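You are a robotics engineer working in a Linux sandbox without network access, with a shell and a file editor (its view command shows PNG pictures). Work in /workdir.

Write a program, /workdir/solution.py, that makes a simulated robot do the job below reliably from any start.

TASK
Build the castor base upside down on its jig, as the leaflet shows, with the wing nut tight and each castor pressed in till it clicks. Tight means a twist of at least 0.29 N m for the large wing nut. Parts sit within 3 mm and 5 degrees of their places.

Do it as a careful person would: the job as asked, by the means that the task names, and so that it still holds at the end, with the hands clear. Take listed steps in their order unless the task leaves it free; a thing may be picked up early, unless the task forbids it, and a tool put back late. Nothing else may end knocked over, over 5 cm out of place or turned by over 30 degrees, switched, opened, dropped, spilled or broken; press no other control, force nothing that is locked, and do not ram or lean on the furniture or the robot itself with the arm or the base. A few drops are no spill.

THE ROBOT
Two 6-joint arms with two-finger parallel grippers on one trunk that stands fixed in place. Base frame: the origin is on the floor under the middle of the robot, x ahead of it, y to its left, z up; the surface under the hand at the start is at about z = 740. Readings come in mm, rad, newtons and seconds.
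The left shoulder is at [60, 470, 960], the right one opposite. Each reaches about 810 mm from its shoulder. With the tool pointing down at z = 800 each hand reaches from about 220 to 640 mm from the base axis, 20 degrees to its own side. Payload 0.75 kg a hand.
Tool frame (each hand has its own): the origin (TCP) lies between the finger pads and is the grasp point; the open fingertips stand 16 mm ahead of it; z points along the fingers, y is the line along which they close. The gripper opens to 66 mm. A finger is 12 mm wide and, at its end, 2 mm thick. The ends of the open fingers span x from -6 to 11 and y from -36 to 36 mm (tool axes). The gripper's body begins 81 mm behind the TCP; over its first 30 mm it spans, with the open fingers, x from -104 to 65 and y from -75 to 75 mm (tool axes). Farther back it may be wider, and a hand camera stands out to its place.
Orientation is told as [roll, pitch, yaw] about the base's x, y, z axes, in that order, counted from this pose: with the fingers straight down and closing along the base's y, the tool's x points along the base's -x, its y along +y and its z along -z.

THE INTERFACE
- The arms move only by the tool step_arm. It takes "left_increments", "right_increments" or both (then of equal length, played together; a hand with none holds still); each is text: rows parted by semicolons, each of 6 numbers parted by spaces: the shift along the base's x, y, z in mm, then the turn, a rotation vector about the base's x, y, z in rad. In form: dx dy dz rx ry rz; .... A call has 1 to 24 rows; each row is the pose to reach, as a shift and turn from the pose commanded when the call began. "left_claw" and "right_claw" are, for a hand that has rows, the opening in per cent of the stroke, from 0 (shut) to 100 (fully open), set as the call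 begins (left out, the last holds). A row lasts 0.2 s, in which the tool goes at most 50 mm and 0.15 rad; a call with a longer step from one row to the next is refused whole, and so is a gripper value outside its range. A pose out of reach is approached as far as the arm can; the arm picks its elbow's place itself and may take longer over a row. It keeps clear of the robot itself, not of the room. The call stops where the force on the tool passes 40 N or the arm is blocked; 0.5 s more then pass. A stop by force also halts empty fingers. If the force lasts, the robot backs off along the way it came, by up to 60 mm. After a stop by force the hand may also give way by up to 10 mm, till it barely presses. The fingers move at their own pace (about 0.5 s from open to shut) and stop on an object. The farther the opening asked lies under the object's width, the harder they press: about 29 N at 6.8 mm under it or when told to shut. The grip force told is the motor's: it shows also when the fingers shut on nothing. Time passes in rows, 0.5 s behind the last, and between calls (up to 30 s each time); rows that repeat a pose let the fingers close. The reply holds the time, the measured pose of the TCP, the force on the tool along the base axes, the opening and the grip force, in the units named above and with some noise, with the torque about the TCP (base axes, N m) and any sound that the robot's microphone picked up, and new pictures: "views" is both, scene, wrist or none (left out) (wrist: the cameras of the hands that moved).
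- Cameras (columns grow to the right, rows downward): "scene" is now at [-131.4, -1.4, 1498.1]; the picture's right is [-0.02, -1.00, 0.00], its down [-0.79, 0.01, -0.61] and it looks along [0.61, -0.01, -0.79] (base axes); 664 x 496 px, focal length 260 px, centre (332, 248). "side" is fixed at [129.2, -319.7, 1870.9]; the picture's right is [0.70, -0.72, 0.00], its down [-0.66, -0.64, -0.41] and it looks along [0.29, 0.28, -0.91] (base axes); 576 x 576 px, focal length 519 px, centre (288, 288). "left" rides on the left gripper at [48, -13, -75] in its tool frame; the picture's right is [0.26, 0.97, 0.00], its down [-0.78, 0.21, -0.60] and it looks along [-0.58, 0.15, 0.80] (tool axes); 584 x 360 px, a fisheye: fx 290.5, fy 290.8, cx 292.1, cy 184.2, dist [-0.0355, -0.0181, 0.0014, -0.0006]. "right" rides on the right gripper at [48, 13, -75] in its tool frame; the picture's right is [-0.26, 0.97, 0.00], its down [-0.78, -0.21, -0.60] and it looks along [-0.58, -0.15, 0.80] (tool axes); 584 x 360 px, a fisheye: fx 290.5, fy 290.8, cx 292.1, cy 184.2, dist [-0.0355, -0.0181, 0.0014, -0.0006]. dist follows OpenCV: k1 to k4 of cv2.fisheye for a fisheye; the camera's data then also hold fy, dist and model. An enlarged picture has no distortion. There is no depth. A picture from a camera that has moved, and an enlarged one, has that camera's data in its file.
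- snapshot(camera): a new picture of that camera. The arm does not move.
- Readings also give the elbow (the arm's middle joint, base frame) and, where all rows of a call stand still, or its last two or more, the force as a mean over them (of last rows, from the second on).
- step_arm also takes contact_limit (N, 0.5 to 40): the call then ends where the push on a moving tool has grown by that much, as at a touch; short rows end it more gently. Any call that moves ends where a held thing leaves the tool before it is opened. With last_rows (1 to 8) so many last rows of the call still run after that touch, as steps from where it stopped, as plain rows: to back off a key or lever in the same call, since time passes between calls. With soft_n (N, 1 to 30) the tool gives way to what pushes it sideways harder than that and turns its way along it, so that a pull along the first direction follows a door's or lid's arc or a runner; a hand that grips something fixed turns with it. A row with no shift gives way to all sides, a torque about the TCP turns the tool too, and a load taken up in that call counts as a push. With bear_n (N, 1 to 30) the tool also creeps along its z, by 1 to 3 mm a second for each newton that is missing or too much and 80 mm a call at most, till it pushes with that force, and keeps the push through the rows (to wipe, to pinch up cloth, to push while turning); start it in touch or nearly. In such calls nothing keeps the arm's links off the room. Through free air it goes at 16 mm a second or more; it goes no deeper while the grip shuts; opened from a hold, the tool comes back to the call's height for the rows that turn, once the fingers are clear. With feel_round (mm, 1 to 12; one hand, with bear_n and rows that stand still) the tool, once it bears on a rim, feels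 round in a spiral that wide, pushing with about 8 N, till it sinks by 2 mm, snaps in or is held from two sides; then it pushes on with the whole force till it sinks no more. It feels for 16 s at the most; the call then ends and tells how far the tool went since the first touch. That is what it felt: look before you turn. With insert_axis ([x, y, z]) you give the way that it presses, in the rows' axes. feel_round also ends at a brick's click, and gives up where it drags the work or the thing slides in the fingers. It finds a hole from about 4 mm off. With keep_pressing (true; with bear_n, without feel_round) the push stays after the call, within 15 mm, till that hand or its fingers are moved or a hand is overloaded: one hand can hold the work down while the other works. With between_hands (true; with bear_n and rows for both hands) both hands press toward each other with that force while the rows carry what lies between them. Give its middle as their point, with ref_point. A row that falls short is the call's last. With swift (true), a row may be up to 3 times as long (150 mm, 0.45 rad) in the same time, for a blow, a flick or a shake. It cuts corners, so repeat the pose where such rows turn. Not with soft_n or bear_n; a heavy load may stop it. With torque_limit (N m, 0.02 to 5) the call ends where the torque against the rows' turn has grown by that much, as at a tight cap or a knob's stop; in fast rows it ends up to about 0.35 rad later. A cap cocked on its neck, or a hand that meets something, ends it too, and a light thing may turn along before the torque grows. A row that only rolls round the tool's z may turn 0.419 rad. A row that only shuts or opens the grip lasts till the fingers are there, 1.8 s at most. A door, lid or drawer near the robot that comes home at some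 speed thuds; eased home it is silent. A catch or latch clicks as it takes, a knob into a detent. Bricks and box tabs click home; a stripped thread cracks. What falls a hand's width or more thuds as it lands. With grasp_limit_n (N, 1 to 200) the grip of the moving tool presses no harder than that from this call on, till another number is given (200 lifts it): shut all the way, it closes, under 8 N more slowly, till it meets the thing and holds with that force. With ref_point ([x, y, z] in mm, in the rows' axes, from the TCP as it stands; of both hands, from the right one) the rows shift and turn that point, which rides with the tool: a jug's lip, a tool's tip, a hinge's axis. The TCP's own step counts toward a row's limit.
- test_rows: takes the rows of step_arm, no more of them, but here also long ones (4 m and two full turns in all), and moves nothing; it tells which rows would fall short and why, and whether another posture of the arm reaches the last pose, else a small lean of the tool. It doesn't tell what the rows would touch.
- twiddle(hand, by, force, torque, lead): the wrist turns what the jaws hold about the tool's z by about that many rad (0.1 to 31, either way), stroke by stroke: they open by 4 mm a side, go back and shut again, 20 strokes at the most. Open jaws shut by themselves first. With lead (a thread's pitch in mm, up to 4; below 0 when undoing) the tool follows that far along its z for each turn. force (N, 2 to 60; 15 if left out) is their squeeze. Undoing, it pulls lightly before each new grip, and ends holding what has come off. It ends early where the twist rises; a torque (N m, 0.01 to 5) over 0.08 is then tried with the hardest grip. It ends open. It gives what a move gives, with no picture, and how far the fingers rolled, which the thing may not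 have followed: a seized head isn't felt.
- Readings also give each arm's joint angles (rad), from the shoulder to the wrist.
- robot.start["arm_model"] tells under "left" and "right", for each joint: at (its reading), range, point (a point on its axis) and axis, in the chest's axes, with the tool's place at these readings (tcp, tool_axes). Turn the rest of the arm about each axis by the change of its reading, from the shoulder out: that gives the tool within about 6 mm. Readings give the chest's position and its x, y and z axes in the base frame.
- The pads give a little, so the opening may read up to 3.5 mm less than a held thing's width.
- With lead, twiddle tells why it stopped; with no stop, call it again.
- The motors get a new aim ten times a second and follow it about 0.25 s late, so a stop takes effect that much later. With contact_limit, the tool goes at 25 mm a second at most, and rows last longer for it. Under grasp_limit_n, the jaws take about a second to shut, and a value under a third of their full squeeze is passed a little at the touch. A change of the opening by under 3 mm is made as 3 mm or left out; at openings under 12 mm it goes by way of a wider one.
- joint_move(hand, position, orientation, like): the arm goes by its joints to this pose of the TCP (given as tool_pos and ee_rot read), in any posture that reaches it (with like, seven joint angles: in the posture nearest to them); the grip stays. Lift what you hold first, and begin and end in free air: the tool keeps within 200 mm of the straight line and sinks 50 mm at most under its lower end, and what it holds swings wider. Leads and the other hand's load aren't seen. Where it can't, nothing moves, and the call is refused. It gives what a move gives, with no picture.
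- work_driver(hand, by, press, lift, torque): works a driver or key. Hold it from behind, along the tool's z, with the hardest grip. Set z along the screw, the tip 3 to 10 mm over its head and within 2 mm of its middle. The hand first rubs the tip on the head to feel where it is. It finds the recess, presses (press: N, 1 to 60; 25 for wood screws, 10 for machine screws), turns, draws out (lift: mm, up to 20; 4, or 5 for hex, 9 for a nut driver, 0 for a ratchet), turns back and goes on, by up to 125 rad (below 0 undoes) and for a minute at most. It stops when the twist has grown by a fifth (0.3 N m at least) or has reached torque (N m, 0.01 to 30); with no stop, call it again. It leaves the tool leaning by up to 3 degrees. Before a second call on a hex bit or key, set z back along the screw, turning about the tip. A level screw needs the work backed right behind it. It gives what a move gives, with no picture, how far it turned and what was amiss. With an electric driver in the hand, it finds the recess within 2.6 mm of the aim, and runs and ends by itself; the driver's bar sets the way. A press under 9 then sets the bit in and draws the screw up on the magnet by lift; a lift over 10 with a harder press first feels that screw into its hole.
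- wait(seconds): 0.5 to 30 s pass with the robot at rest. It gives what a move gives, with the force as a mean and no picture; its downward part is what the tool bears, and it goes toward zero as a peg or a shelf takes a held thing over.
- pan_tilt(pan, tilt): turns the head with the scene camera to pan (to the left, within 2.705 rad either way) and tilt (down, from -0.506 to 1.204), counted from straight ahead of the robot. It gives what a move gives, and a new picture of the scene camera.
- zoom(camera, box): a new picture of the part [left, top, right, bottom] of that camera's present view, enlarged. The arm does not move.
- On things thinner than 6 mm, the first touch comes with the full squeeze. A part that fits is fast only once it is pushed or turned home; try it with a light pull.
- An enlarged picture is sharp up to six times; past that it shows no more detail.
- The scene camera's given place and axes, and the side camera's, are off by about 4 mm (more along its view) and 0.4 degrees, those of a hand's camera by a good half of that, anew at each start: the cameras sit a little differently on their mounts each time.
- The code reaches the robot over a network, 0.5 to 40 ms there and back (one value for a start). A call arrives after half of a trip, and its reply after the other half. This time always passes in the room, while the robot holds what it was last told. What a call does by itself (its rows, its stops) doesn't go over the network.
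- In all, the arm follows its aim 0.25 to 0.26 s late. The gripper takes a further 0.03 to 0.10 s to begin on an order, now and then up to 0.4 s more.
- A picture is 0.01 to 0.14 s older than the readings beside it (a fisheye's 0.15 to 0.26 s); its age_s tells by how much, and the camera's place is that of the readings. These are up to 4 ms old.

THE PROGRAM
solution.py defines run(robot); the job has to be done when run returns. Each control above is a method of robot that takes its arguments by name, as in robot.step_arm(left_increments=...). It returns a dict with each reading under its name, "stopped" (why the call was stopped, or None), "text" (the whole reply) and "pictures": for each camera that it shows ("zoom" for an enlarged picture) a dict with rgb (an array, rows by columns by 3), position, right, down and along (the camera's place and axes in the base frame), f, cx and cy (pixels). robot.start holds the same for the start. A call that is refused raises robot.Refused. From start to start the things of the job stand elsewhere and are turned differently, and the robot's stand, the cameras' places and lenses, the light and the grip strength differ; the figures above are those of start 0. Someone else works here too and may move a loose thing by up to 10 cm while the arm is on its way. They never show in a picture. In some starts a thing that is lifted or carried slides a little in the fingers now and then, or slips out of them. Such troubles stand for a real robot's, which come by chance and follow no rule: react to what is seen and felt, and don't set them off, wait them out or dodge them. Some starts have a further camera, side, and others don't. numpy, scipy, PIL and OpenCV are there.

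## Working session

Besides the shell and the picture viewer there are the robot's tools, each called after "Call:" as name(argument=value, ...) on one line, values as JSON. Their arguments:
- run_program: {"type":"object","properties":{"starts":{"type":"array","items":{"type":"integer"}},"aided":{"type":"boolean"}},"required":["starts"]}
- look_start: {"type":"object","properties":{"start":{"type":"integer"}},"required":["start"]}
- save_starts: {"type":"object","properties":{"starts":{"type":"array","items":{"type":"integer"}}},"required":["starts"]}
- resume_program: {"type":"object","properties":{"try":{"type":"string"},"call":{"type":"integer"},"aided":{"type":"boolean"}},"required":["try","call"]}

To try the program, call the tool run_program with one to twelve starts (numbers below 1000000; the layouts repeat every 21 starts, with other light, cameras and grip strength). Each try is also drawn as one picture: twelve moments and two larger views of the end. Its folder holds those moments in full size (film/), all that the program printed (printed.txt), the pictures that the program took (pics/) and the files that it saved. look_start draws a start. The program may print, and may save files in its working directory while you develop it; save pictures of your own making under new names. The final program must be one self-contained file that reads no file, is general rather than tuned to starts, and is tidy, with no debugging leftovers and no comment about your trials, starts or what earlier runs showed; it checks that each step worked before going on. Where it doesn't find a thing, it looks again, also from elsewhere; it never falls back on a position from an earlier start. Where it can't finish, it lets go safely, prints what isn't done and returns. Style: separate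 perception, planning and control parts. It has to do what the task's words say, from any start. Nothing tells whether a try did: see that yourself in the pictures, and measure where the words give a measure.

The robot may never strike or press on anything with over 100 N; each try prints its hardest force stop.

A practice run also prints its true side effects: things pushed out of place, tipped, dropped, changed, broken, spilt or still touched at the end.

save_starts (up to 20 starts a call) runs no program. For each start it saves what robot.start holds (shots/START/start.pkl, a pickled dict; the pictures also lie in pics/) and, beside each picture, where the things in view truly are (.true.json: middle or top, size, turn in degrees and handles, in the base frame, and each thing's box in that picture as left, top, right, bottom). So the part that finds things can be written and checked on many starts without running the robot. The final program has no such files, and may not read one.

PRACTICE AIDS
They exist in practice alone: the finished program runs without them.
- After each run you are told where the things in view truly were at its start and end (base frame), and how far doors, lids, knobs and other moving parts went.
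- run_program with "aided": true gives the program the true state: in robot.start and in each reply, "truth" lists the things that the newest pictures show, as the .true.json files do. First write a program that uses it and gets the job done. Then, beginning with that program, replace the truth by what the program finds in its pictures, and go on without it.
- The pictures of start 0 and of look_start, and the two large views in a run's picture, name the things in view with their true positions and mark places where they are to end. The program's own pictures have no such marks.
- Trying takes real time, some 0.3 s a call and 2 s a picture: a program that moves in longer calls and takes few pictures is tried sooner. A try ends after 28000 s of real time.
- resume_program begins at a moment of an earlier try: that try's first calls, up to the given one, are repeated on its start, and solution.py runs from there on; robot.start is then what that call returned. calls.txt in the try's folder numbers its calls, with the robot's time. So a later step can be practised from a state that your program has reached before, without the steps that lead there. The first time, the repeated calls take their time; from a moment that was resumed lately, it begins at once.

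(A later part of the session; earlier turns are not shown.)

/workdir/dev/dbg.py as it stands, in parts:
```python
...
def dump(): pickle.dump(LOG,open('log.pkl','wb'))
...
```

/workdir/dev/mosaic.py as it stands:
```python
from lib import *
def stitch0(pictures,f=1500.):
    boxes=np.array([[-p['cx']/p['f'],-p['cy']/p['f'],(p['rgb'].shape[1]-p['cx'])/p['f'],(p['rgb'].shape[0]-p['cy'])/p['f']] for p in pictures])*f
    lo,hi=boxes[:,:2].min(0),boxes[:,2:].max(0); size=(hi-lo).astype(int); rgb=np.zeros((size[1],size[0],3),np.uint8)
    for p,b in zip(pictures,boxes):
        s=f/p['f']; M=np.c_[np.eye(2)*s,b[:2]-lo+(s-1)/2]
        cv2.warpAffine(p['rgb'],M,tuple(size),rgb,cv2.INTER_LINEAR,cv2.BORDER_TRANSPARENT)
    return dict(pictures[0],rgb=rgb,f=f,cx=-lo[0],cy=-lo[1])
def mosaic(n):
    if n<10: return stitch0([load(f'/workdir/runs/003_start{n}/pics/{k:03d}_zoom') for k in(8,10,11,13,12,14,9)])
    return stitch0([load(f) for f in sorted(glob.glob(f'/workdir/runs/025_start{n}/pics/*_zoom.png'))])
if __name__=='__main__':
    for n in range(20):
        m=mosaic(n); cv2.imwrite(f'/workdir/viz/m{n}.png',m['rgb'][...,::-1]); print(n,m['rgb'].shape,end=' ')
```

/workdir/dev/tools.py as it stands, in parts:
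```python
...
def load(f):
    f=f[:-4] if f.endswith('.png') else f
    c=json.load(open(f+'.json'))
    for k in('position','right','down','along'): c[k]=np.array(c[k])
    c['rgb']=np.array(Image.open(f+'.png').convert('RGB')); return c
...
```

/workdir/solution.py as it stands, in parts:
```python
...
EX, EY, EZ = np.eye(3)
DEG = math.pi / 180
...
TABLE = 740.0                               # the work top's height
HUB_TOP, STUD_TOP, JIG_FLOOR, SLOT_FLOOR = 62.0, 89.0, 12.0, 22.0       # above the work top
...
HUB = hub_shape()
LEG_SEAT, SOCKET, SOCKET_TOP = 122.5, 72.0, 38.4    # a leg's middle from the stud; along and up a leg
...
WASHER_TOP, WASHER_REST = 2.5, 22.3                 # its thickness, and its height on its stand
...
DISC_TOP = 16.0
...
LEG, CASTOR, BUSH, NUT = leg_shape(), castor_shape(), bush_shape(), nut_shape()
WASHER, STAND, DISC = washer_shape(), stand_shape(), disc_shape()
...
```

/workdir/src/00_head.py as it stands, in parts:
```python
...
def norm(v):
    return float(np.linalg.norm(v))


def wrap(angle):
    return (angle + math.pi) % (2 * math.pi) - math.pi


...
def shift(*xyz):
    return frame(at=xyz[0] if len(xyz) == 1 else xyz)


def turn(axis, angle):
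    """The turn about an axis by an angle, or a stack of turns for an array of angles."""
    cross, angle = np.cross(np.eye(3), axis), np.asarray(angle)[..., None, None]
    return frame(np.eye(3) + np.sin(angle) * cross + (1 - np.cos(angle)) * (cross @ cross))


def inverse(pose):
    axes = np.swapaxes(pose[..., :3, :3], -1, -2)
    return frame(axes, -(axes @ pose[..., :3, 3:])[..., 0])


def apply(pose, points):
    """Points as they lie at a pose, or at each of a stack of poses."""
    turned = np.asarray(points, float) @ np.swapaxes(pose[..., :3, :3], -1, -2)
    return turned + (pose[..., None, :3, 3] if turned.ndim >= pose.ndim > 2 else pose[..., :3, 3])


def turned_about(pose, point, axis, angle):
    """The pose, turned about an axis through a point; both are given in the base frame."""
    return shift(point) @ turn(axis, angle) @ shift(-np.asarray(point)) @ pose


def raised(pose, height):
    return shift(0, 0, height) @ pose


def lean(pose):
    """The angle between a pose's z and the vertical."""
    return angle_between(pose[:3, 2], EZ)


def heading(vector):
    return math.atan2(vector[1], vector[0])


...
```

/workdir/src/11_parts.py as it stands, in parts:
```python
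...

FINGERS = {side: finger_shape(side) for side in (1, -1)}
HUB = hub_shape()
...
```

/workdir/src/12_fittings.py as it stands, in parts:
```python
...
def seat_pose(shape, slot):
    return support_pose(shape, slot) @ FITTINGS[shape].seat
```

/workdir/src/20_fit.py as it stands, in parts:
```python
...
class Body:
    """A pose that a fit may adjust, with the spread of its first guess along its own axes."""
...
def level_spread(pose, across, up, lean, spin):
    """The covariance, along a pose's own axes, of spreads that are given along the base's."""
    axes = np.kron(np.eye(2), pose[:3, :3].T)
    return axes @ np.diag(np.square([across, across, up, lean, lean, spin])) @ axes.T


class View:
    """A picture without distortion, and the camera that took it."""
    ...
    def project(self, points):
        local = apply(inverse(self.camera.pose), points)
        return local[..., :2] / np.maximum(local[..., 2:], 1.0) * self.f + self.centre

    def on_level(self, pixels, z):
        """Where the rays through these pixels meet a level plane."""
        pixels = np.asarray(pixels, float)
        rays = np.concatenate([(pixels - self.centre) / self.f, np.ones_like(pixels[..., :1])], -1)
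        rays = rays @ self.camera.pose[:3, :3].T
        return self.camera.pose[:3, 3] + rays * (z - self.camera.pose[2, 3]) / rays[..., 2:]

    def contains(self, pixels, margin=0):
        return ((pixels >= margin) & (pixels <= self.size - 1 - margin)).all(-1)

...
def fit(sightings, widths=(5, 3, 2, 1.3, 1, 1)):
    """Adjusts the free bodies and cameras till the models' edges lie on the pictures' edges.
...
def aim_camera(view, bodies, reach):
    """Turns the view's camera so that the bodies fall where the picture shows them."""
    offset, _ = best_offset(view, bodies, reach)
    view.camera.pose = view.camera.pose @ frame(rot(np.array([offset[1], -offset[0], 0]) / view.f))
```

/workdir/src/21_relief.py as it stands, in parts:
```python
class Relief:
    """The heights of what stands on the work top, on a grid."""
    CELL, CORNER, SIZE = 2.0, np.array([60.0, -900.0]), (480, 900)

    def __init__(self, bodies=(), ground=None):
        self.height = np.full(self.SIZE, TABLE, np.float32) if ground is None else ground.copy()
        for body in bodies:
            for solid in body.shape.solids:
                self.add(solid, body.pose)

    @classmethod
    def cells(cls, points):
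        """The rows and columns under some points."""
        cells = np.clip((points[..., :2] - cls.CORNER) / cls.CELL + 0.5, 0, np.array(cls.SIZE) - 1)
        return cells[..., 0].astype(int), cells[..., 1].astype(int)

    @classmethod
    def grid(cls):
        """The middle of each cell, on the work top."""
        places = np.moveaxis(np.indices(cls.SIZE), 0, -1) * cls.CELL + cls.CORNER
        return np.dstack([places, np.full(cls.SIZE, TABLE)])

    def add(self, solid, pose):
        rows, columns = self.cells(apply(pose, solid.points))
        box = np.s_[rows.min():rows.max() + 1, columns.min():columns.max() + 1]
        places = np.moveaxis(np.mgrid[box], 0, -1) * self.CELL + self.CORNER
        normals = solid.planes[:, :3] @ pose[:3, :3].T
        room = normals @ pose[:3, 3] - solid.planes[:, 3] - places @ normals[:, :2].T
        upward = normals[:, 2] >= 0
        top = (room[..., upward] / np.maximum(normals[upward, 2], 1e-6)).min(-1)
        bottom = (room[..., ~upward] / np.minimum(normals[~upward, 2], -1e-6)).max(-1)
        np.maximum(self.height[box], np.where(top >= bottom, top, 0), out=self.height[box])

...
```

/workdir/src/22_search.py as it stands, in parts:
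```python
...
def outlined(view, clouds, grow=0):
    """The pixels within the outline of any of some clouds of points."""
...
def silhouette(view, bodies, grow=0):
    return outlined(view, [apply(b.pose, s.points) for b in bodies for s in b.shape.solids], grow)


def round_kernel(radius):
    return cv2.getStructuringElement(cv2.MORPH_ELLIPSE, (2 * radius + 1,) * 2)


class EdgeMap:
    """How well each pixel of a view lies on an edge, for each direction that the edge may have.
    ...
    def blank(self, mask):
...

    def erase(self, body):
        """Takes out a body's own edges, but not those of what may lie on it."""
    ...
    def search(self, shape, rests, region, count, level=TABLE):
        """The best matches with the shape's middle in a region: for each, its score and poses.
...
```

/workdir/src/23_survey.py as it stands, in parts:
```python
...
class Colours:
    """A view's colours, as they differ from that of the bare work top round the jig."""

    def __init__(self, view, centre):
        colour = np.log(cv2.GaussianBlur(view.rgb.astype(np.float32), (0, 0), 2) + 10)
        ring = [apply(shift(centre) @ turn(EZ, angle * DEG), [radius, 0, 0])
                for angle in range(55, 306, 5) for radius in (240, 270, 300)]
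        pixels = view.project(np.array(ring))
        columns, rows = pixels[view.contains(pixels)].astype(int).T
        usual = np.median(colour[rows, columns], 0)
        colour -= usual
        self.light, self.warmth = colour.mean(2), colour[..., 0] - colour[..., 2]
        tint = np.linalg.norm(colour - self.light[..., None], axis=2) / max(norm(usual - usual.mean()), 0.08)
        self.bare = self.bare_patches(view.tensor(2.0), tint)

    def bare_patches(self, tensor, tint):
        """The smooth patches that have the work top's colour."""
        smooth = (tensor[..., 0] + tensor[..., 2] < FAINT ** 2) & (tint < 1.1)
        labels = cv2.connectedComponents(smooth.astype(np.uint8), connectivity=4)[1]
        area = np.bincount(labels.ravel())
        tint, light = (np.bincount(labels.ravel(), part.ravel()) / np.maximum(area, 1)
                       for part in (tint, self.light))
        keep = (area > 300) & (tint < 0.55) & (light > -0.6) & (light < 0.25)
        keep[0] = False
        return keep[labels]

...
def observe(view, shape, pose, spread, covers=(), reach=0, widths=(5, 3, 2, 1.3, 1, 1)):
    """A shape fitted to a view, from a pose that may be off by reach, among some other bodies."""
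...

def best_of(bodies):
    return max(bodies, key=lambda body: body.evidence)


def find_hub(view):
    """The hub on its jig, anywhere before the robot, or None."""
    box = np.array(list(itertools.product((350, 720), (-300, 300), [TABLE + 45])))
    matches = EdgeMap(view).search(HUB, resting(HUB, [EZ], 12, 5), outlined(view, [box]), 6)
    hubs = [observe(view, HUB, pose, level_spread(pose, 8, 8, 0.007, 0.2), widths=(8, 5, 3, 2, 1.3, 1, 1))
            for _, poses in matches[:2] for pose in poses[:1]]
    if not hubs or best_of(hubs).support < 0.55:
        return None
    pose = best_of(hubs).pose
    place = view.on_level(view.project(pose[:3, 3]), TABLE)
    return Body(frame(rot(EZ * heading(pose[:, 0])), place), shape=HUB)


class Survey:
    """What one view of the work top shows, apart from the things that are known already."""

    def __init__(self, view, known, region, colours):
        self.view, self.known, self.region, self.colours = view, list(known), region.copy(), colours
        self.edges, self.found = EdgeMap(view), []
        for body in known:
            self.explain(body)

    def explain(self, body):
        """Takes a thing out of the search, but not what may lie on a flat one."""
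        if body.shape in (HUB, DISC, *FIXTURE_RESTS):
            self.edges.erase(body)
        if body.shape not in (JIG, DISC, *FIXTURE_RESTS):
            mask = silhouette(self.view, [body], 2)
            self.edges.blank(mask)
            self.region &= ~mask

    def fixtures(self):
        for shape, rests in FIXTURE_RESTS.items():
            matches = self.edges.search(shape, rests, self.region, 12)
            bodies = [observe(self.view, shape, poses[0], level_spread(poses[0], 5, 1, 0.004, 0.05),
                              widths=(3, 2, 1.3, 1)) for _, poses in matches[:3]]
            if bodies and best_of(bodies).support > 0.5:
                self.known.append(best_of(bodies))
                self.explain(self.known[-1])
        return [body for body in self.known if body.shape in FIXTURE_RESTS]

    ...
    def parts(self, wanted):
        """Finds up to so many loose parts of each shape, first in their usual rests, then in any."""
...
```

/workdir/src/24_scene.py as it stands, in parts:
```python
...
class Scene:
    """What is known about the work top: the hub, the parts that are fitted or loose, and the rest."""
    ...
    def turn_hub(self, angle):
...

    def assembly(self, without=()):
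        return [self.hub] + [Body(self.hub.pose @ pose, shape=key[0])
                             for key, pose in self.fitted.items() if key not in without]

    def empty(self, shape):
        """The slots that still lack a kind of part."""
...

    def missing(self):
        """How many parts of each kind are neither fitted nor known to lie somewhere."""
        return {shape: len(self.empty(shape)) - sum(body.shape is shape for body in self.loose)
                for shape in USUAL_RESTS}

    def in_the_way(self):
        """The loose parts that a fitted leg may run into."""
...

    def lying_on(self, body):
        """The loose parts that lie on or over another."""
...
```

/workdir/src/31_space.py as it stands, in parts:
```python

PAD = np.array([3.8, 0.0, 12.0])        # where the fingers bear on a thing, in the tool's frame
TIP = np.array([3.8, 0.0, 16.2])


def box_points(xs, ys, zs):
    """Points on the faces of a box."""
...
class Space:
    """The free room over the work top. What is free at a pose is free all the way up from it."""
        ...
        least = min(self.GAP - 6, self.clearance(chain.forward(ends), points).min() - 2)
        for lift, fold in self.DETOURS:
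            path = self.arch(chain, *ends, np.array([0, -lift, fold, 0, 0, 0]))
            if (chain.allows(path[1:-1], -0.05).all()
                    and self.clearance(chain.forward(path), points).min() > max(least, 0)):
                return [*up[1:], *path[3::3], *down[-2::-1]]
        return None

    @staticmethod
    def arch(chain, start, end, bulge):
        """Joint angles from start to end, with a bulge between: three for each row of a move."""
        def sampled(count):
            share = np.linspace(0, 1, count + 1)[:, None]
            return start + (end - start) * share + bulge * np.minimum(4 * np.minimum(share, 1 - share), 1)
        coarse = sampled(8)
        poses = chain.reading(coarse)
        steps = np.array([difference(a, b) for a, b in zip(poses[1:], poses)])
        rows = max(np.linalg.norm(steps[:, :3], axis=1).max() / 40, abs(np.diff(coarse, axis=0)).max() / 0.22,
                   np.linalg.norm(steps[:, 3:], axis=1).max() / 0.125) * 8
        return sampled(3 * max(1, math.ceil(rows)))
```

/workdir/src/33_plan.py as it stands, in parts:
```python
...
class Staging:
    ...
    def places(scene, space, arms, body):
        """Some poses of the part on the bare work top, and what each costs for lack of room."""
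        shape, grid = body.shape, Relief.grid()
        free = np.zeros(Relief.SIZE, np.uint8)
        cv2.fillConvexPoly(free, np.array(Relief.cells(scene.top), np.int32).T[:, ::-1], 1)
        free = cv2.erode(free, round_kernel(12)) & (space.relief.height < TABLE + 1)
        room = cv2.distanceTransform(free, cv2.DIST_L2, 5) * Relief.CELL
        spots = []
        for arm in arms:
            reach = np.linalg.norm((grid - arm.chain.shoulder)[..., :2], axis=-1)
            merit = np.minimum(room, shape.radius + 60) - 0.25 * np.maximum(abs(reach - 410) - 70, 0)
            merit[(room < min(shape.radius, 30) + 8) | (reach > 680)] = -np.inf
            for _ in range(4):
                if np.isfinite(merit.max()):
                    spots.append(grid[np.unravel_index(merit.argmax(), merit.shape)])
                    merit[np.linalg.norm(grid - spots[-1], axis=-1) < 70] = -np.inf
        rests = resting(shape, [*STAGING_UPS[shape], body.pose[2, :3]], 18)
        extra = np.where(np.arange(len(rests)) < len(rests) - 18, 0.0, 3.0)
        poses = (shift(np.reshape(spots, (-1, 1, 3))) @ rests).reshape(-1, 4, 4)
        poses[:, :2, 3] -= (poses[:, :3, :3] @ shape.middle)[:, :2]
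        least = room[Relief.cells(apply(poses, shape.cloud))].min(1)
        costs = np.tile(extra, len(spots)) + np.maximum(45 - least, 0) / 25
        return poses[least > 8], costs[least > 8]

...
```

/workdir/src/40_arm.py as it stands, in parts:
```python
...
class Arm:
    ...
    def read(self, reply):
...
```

```bash
cd /workdir; python3 - <<'E'
s=open('src/23_survey.py').read()
a=s.index('    def __init__(self, view, centre):'); b=s.index('        colour -= usual')
s=s[:a]+'''    def __init__(self, view, centre):
        colour = np.log(cv2.GaussianBlur(view.rgb.astype(np.float32), (0, 0), 2) + 10)
        columns, rows = self.samples(view, centre).astype(int).T
        usual = np.median(colour[rows, columns], 0)
'''+s[b:]
s=s.replace('''    def bare_patches(self''','''    @staticmethod
    def samples(view, centre):
        """Pixels of the work top to both sides of the jig; most of them show it bare."""
        places = centre + np.array(list(itertools.product(range(-220, 201, 20), range(-520, 521, 20), [0])))
        pixels = view.project(places[np.linalg.norm(places - centre, axis=1) > 240])
        return pixels[view.contains(pixels)]

    def bare_patches(self''')
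a=s.index('class Survey:'); b=s.index('    def fixtures(self):')
s=s[:a]+'''class Survey:
    """What one view of the work top shows, apart from the things that are known already."""

    def __init__(self, edges, supports, known, region, colours):
        """Parts may lie on the supports, but not on the other known things."""
        self.view, self.edges, self.colours = edges.view, edges, colours
        self.known, self.found, self.region = supports + known, [], region.copy()
        for body in self.known:
            self.explain(body, body in supports)

    def explain(self, body, support=False):
        """Takes a thing out of the search."""
        if not support and body.shape is not DISC:
            mask = silhouette(self.view, [body], 2)
            self.edges.blank(mask)
            self.region &= ~mask
        elif len(body.shape.edges):
            self.edges.erase(body)

'''+s[b:]
s=s.replace("self.explain(self.known[-1])","self.explain(self.known[-1], True)")
s=s.replace('''def best_of(bodies):
    return max(bodies, key=lambda body: body.evidence)
''','''def best_of(bodies):
    return max(bodies, key=lambda body: body.evidence)


def locate(view, shape, poses, spread, covers, reach):
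    """The best fit from the first of some poses or, if that is poor, from any of them; or None."""
    covers = [body for body in covers if norm(body.centre - poses[0][:3, 3]) < body.shape.radius + 170]
    widths = (8, 5, 3, 2, 1.3, 1, 1)
    fits = [observe(view, shape, poses[0], spread, covers),
            observe(view, shape, poses[0], spread, covers, reach, widths)]
    if best_of(fits).support < 0.64:
        fits += [observe(view, shape, pose, spread, covers, reach, widths) for pose in poses[1:]]
    body = best_of(fits)
    return body if body.support > 0.5 and body.seen > 20 else None
''')
open('src/23_survey.py','w').write(s)
E
git mv 2>/dev/null; mv src/25_calib.py src/26_calib.py
cat > src/25_observer.py <<'E'


def spun(pose, point, angles):
    """A pose turned about the vertical through a point, by each of some angles in degrees."""
    return turned_about(pose, point, EZ, np.array(angles) * DEG)


def is_seated(body, seat, across):
    """Whether a part is down in a seat whose place is known to within across."""
    tip = FITTINGS[body.shape].tip
    miss = apply(body.pose, tip) - apply(seat, tip)
    loosely = body.shape in (NUT, CASTOR)       # these two go the last of the way later
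    return (norm(miss[:2]) < across and abs(miss[2]) < (3.5 if loosely else 2.0)
            and lean(body.pose) < (7 if loosely else 3.5) * DEG)


class Observer:
    """Keeps a scene up to date from pictures."""

    def __init__(self, scene):
        self.scene = scene

    def overview(self, view):
        """Takes in the head's view of the whole work top."""
        scene, edges, colours = self.scene, EdgeMap(view), Colours(view, self.scene.centre)
        first = scene.top is None
        if first:
            outline = cv2.convexHull(np.argwhere(colours.bare)[:, ::-1].astype(np.int32))
            scene.top = view.on_level(outline[:, 0], TABLE)
        self.find_turn(edges)
        self.check_seats(view)
        within = np.array(list(itertools.product((200, 840), (-800, 700), [TABLE + 10])))
        survey = self.survey(edges, colours, outlined(view, [scene.top]) & outlined(view, [within]))
        if first:
            scene.fixtures = survey.fixtures()
        scene.loose += survey.parts(scene.missing())
        heights = self.unknown_heights(view, survey.strange())
        if first:
            scene.tall = np.maximum(scene.tall, np.where(heights > TABLE + 120, heights, 0))
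        scene.ground = np.maximum(scene.tall, np.where(heights > TABLE + 120, 0, heights))

    def close_view(self, view):
        """Takes in a wide view from a hand's camera."""
        scene, edges = self.scene, EdgeMap(view)
        if len(Colours.samples(view, scene.centre)) < 20:
            return
        fingers = silhouette(view, [Body(view.camera.pose @ pose, shape=shape) for shape, pose, _ in view.covers], 4)
        edges.blank(fingers)
        pixels = np.moveaxis(np.indices(view.size[::-1])[::-1], 0, -1)
        near = np.linalg.norm(view.on_level(pixels, TABLE) - view.camera.pose[:3, 3], axis=-1) < 420
        for body in self.survey(edges, Colours(view, scene.centre), near & ~fingers).parts(scene.missing()):
            scene.loose.append(body)
            close = np.linalg.norm(Relief.grid() - body.centre, axis=-1) < body.shape.radius + 50
            scene.ground[close] = scene.tall[close]

    def survey(self, edges, colours, region):
        """Forgets the loose parts that are gone, and gives a search of the view for new ones."""
        scene = self.scene
        scene.loose = [body for body in scene.loose if self.may_be_there(edges.view, body)]
        flat = [body for body in scene.assembly() if body.shape in (HUB, LEG, DISC)]
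        rest = [body for body in scene.assembly() if body.shape not in (HUB, LEG, DISC)]
        region = region & (cv2.erode(colours.bare.astype(np.uint8), round_kernel(6)) == 0)
        return Survey(edges, [*flat, scene.jig, *scene.fixtures], rest + scene.loose, region, colours)

    def covers(self, *without):
        """All the bodies of the scene but some loose ones and some (shape, slot)."""
        scene = self.scene
        return [scene.jig, *scene.assembly(without), *scene.fixtures,
                *(body for body in scene.loose if body not in without)]

    def may_be_there(self, view, body):
        """Whether the view shows a loose part where it was, or could not show it."""
        seen = observe(view, body.shape, body.pose, level_spread(body.pose, 2, 1, 0.02, 0.04), self.covers(body))
        return seen.support > 0.5 or seen.seen < 0.15 * len(body.shape.edges)

    def find_turn(self, edges):
        """Finds how the hub is turned, from its legs if it has any."""
        scene, view = self.scene, edges.view
        legs = {slot: pose for (shape, slot), pose in scene.fitted.items() if shape is LEG}
        turns = np.arange(-180, 180) * DEG
        hubs, still = scene.hub.pose @ turn(EZ, turns), np.zeros((1, 2), int)
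        scores = [edges.scores(edges.coarse, LEG, hubs @ pose, still) for pose in legs.values()]
        scores = np.mean(scores or [edges.scores(edges.fine, HUB, hubs, still)], 0)[:, 0]
        scene.turn_hub(turns[np.argmax(scores - 0.1 * abs(turns))])
        misses = []
        for slot, pose in legs.items():
            pose = scene.hub.pose @ pose
            leg = observe(view, LEG, pose, level_spread(pose, 3, 0.5, 0.005, 0.03), self.covers((LEG, slot)))
            if leg.support > 0.5:
                misses.append(scene.turn_toward(leg.pose, slot))
        if misses:
            scene.turn_hub(np.mean(misses))

    def check_seats(self, view):
        """Drops the fitted parts that are gone, and takes as loose those that lie in an empty seat."""
        scene, order = self.scene, list(FITTINGS)
        for shape, slot in [(shape, slot) for shape in order for slot in range(FITTINGS[shape].count)]:
            key, later = (shape, slot), order[order.index(shape) + 1:]
            if key in scene.fitted and shape is not NUT and any(other[0] in later for other in scene.fitted):
                continue
            if key in scene.fitted:
                body = self.in_seat(view, shape, slot)
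                if body.support < 0.35 and body.seen > 30:
                    del scene.fitted[key]
            elif shape is scene.next_shape() and scene.missing()[shape] > 0:
                body = self.in_seat(view, shape, slot)
                if body.support > 0.6 and all(norm(body.centre - other.centre) > 10 for other in scene.loose):
                    scene.loose.append(body)

    def in_seat(self, view, shape, slot):
        """The best fit of a part at a seat, in any turn that it may have there."""
        seat = self.scene.hub.pose @ self.scene.fitted.get((shape, slot), seat_pose(shape, slot))
        spread, covers = level_spread(seat, 2.5, 3 if shape is NUT else 1, 0.02, 0.1), self.covers((shape, slot))
        body = observe(view, shape, seat, spread, covers, 3)
        if body.support < 0.6 and shape in (NUT, CASTOR):
            body = best_of(observe(view, shape, pose, spread, covers, 5)
                           for pose in spun(seat, seat[:3, 3], range(0, 360, 20)))
        return body

    def unknown_heights(self, view, strange):
        """How high a thing may stand on each cell, if all of it is to show in the strange pixels."""
        strange = cv2.morphologyEx(strange.astype(np.uint8), cv2.MORPH_OPEN, round_kernel(7))
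        strange = cv2.morphologyEx(strange, cv2.MORPH_CLOSE, round_kernel(12)) > 0
        grid, heights = Relief.grid(), np.full(Relief.SIZE, TABLE, np.float32)
        alive = Relief.within(self.scene.top, 10) & view.contains(view.project(grid))
        for rise in range(0, 300, 6):
            pixels = view.project(grid[alive] + rise * EZ)
            columns, rows = pixels.clip(0, view.size - 1).astype(int).T
            alive[alive] = strange[rows, columns]
            heights[alive] = TABLE + rise + 6
        return heights

    def refine(self, view, body):
        """Fits a loose part anew from a close picture; tells whether it is still there."""
        seen = locate(view, body.shape, spun(body.pose, body.centre, (0, 14, -14, 28, -28)),
                      level_spread(body.pose, 4, 1.5, 0.06, 0.15), self.covers(body), 12)
        if seen:
            body.pose = seen.pose
        return bool(seen)

    def find_load(self, view, tool, load):
        """Fits a held part anew, which may have slid or swung between the fingers; gives its body or None."""
        pad = inverse(load.held) @ shift(PAD)
        carry = np.kron(np.eye(2), pad[:3, :3])
        carry[:3, 3:] = np.cross(np.eye(3), pad[:3, 3]) @ pad[:3, :3]
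        spread = carry @ np.diag(np.square([2, 0.5, 2, 0.03, 0.12, 0.03])) @ carry.T
        poses = tool @ turned_about(load.held, PAD, EY, np.array([0, 8, -8, 18, -18, 30, -30]) * DEG)
        body = locate(view, load.shape, poses, spread, self.covers(), 8)
        if body:
            load.held = inverse(tool) @ body.pose
        return body

    def find_hub(self, view, pose, covers=()):
        """The hub's pose as a hand's camera sees it, or None. Its turn is kept, where it shows."""
        scene, spin = self.scene, 0.001 if (DISC, 0) in self.scene.fitted else 0.04
        hub = locate(view, HUB, spun(pose, pose[:3, 3], (0, 6, -6) if spin > 0.01 else (0,)),
                     level_spread(pose, 2, 1, 0.004, spin), [*scene.assembly()[1:], *covers], 4)
        if hub:
            scene.turn_hub(wrap(heading(hub.pose[:, 0]) - heading(scene.hub.pose[:, 0])))
        return hub and hub.pose

    def find_leg(self, view, pose, slot, covers=()):
        """A fitted leg's pose as a hand's camera sees it, or None. The hub's turn is set by it."""
        scene = self.scene
        leg = locate(view, LEG, spun(pose, scene.centre, (0, 5, -5, 10, -10)), level_spread(pose, 3, 1, 0.004, 0.03),
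                     [*scene.assembly([(LEG, slot)]), *covers], 12)
        if leg:
            scene.turn_hub(scene.turn_toward(leg.pose, slot))
        return leg and leg.pose

    def find_released(self, view, shape, pose):
        """A part that was let go over a pose, as it has come to rest; or None."""
        poses = [pose, *(raised(pose, height) for height in (4, 10, 18))]
        return locate(view, shape, poses, level_spread(pose, 1.5, 4, 0.04, 0.08), self.covers(), 5)

    def find_nut(self, view):
        """The nut's height over the washer, or None. Its pose is kept in the scene."""
        scene = self.scene
        disc, nut = (scene.hub.pose @ scene.fitted[shape, 0] for shape in (DISC, NUT))
        seen = locate(view, DISC, [disc], level_spread(disc, 2, 1, 0.004, 0.001), [Body(nut, shape=NUT)], 3)
        if not seen:
            return None
        offset = shift(seen.pose[:3, 3] - disc[:3, 3])
        body = best_of(observe(view, NUT, pose, level_spread(nut, 0.7, 2, 0.01, 0.2), widths=(8, 5, 3, 2, 1.3, 1, 1))
                       for pose in offset @ nut @ turn(EZ, np.arange(8) * math.pi / 8))
        if body.support < 0.5:
            return None
        height = (inverse(seen.pose) @ body.pose)[2, 3]
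        own = turn(EZ, heading(body.pose[:, 0]) - heading(scene.hub.pose[:, 0]))
        scene.fitted[NUT, 0] = raised(own, HUB_TOP + height)
        return height - DISC_TOP - WASHER_TOP
E
python3 - <<'E'
s=open('/workdir/src/24_scene.py').read()
s=s.replace('''    def assembly(self''','''    def turn_toward(self, leg, slot):
        """The turn of the hub that would bring a slot's socket to that of a leg's pose."""
        return wrap(heading(apply(leg, EX * SOCKET) - self.centre) - heading(self.hub.pose[:, 0]) - slot * 72 * DEG)

    def assembly(self''')
s=s.replace('''    def missing(self):''','''    def next_shape(self):
        """The first kind of part in the leaflet's order that is not all in yet, or None."""
        return next((shape for shape in FITTINGS if self.empty(shape)), None)

    def missing(self):''')
open('/workdir/src/24_scene.py','w').write(s)
s=open('/workdir/src/21_relief.py').read()
s=s.replace('''    def add(self, solid''','''    @classmethod
    def within(cls, corners, margin):
        """The cells that lie inside a convex outline by at least a margin."""
        mask = cv2.fillConvexPoly(np.zeros(cls.SIZE, np.uint8), np.array(cls.cells(corners), np.int32).T[:, ::-1], 1)
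        return cv2.distanceTransform(mask, cv2.DIST_L2, 5) * cls.CELL > margin

    def add(self, solid''')
open('/workdir/src/21_relief.py','w').write(s)
s=open('/workdir/src/33_plan.py').read()
s=s.replace('''        free = np.zeros(Relief.SIZE, np.uint8)
        cv2.fillConvexPoly(free, np.array(Relief.cells(scene.top), np.int32).T[:, ::-1], 1)
        free = cv2.erode(free, round_kernel(12)) & (space.relief.height < TABLE + 1)
        room = cv2.distanceTransform(free, cv2.DIST_L2, 5) * Relief.CELL
''','''        free = Relief.within(scene.top, 25) & (space.relief.height < TABLE + 1)
        room = cv2.distanceTransform(free.astype(np.uint8), cv2.DIST_L2, 5) * Relief.CELL
''')
open('/workdir/src/33_plan.py','w').write(s)
s=open('/workdir/src/31_space.py').read()
s=s.replace('''PAD = np.array([3.8, 0.0, 12.0])        # where the fingers bear on a thing, in the tool's frame
TIP = np.array([3.8, 0.0, 16.2])


''','')
open('/workdir/src/31_space.py','w').write(s)
s=open('/workdir/src/10_shape.py').read()
s=s.replace('''FINGERS = {side''','''PAD = np.array([3.8, 0.0, 12.0])            # where the fingers bear on a thing, in the tool's frame
TIP = np.array([3.8, 0.0, 16.2])
FINGERS = {side''')
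open('/workdir/src/10_shape.py','w').write(s)
E
cat > dev/p1.py <<'E'
# first survey offline -> dev/first{n}.pkl
from mosaic import *
np.set_printoptions(precision=1,suppress=True,linewidth=170)
for n in map(int,sys.argv[1:]):
    t0=time.time(); v=View(mosaic(n)); hub=Body(pickle.load(open(f'/workdir/dev/scene{n}.pkl','rb'))['hub'],shape=HUB)
    v.camera=Body(v.told,[4,4,10,.007,.007,.007]); aim_camera(v,[hub],30); fit([(v,[hub])],(8,5,3,2,1.3,1,1)); v.camera.spread=None
    sc=Scene(hub); Observer(sc).overview(v)
    print(n,{s.name:c for s,c in sc.missing().items() if c},len(sc.fixtures),round(sc.turned/DEG,1),'%.1f'%(time.time()-t0),[b.shape.name for b in sc.in_the_way()],[(b.shape.name,len(sc.lying_on(b))) for b in sc.loose if sc.lying_on(b)])
    pickle.dump(dict(hub=hub.pose,loose=[(b.shape.name,b.pose) for b in sc.loose],fix=[(b.shape.name,b.pose) for b in sc.fixtures],top=sc.top,tall=sc.tall.astype(np.int16),ground=sc.ground.astype(np.int16)),open(f'/workdir/dev/first{n}.pkl','wb'))
    h=Space(sc).relief.height-740; im=cv2.applyColorMap((np.sqrt(h.clip(0,300)/300)*255).astype(np.uint8),cv2.COLORMAP_TURBO); im[~Relief.within(sc.top,0)]//=2
    cv2.imwrite(f'/workdir/viz/h{n}.png',im[::-1,::-1][40:430,120:860])
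E
cd dev; export OMP_NUM_THREADS=1; (python3 p1.py 0 1 2 3 4 5 6 7 8 9 > /tmp/a1 2>&1 &) ; python3 p1.py 10 11 12 13 14 15 16 17 18 19; sleep 5; cat /tmp/a1; cd ..; python3 dev/t.py 2 740 viz/h0.png viz/h8.png viz/h11.png viz/h14.png viz/h13.png viz/h17.png
```

```text
Traceback (most recent call last):
  File "/workdir/dev/p1.py", line 2, in <module>
    from mosaic import *
  File "/workdir/dev/mosaic.py", line 1, in <module>
    from lib import *
  File "/workdir/dev/lib.py", line 3, in <module>
    for _f in sorted(glob.glob('/workdir/src/*.py')): exec(compile(open(_f).read(),_f,'exec'))
                                                      ~~~~^^^^^^^^^^^^^^^^^^^^^^^^^^^^^^^^^^^^
  File "/workdir/src/31_space.py", line 11, in <module>
    (x, y, TIP[2] - back) for back in (0, 3, 6, 10, 15, 21, 28, 36, 46, 61, 78)
           ^^^
NameError: name 'TIP' is not definedTraceback (most recent call last):
  File "/workdir/dev/p1.py", line 2, in <module>
    from mosaic import *
  File "/workdir/dev/mosaic.py", line 1, in <module>
    from lib import *
  File "/workdir/dev/lib.py", line 3, in <module>
    for _f in sorted(glob.glob('/workdir/src/*.py')): exec(compile(open(_f).read(),_f,'exec'))
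                                                      ~~~~^^^^^^^^^^^^^^^^^^^^^^^^^^^^^^^^^^^^
  File "/workdir/src/31_space.py", line 11, in <module>
    (x, y, TIP[2] - back) for back in (0, 3, 6, 10, 15, 21, 28, 36, 46, 61, 78)
           ^^^
NameError: name 'TIP' is not defined
Traceback (most recent call last):
  File "/workdir/dev/t.py", line 7, in <module>
    i=np.array(Image.open(f).convert('RGB')); i=cv2.resize(i,None,fx=s/max(i.shape),fy=s/max(i.shape),interpolation=cv2.INTER_AREA)
               ~~~~~~~~~~^^^
FileNotFoundError: [Errno 2] No such file or directory: 'viz/h0.png'
```

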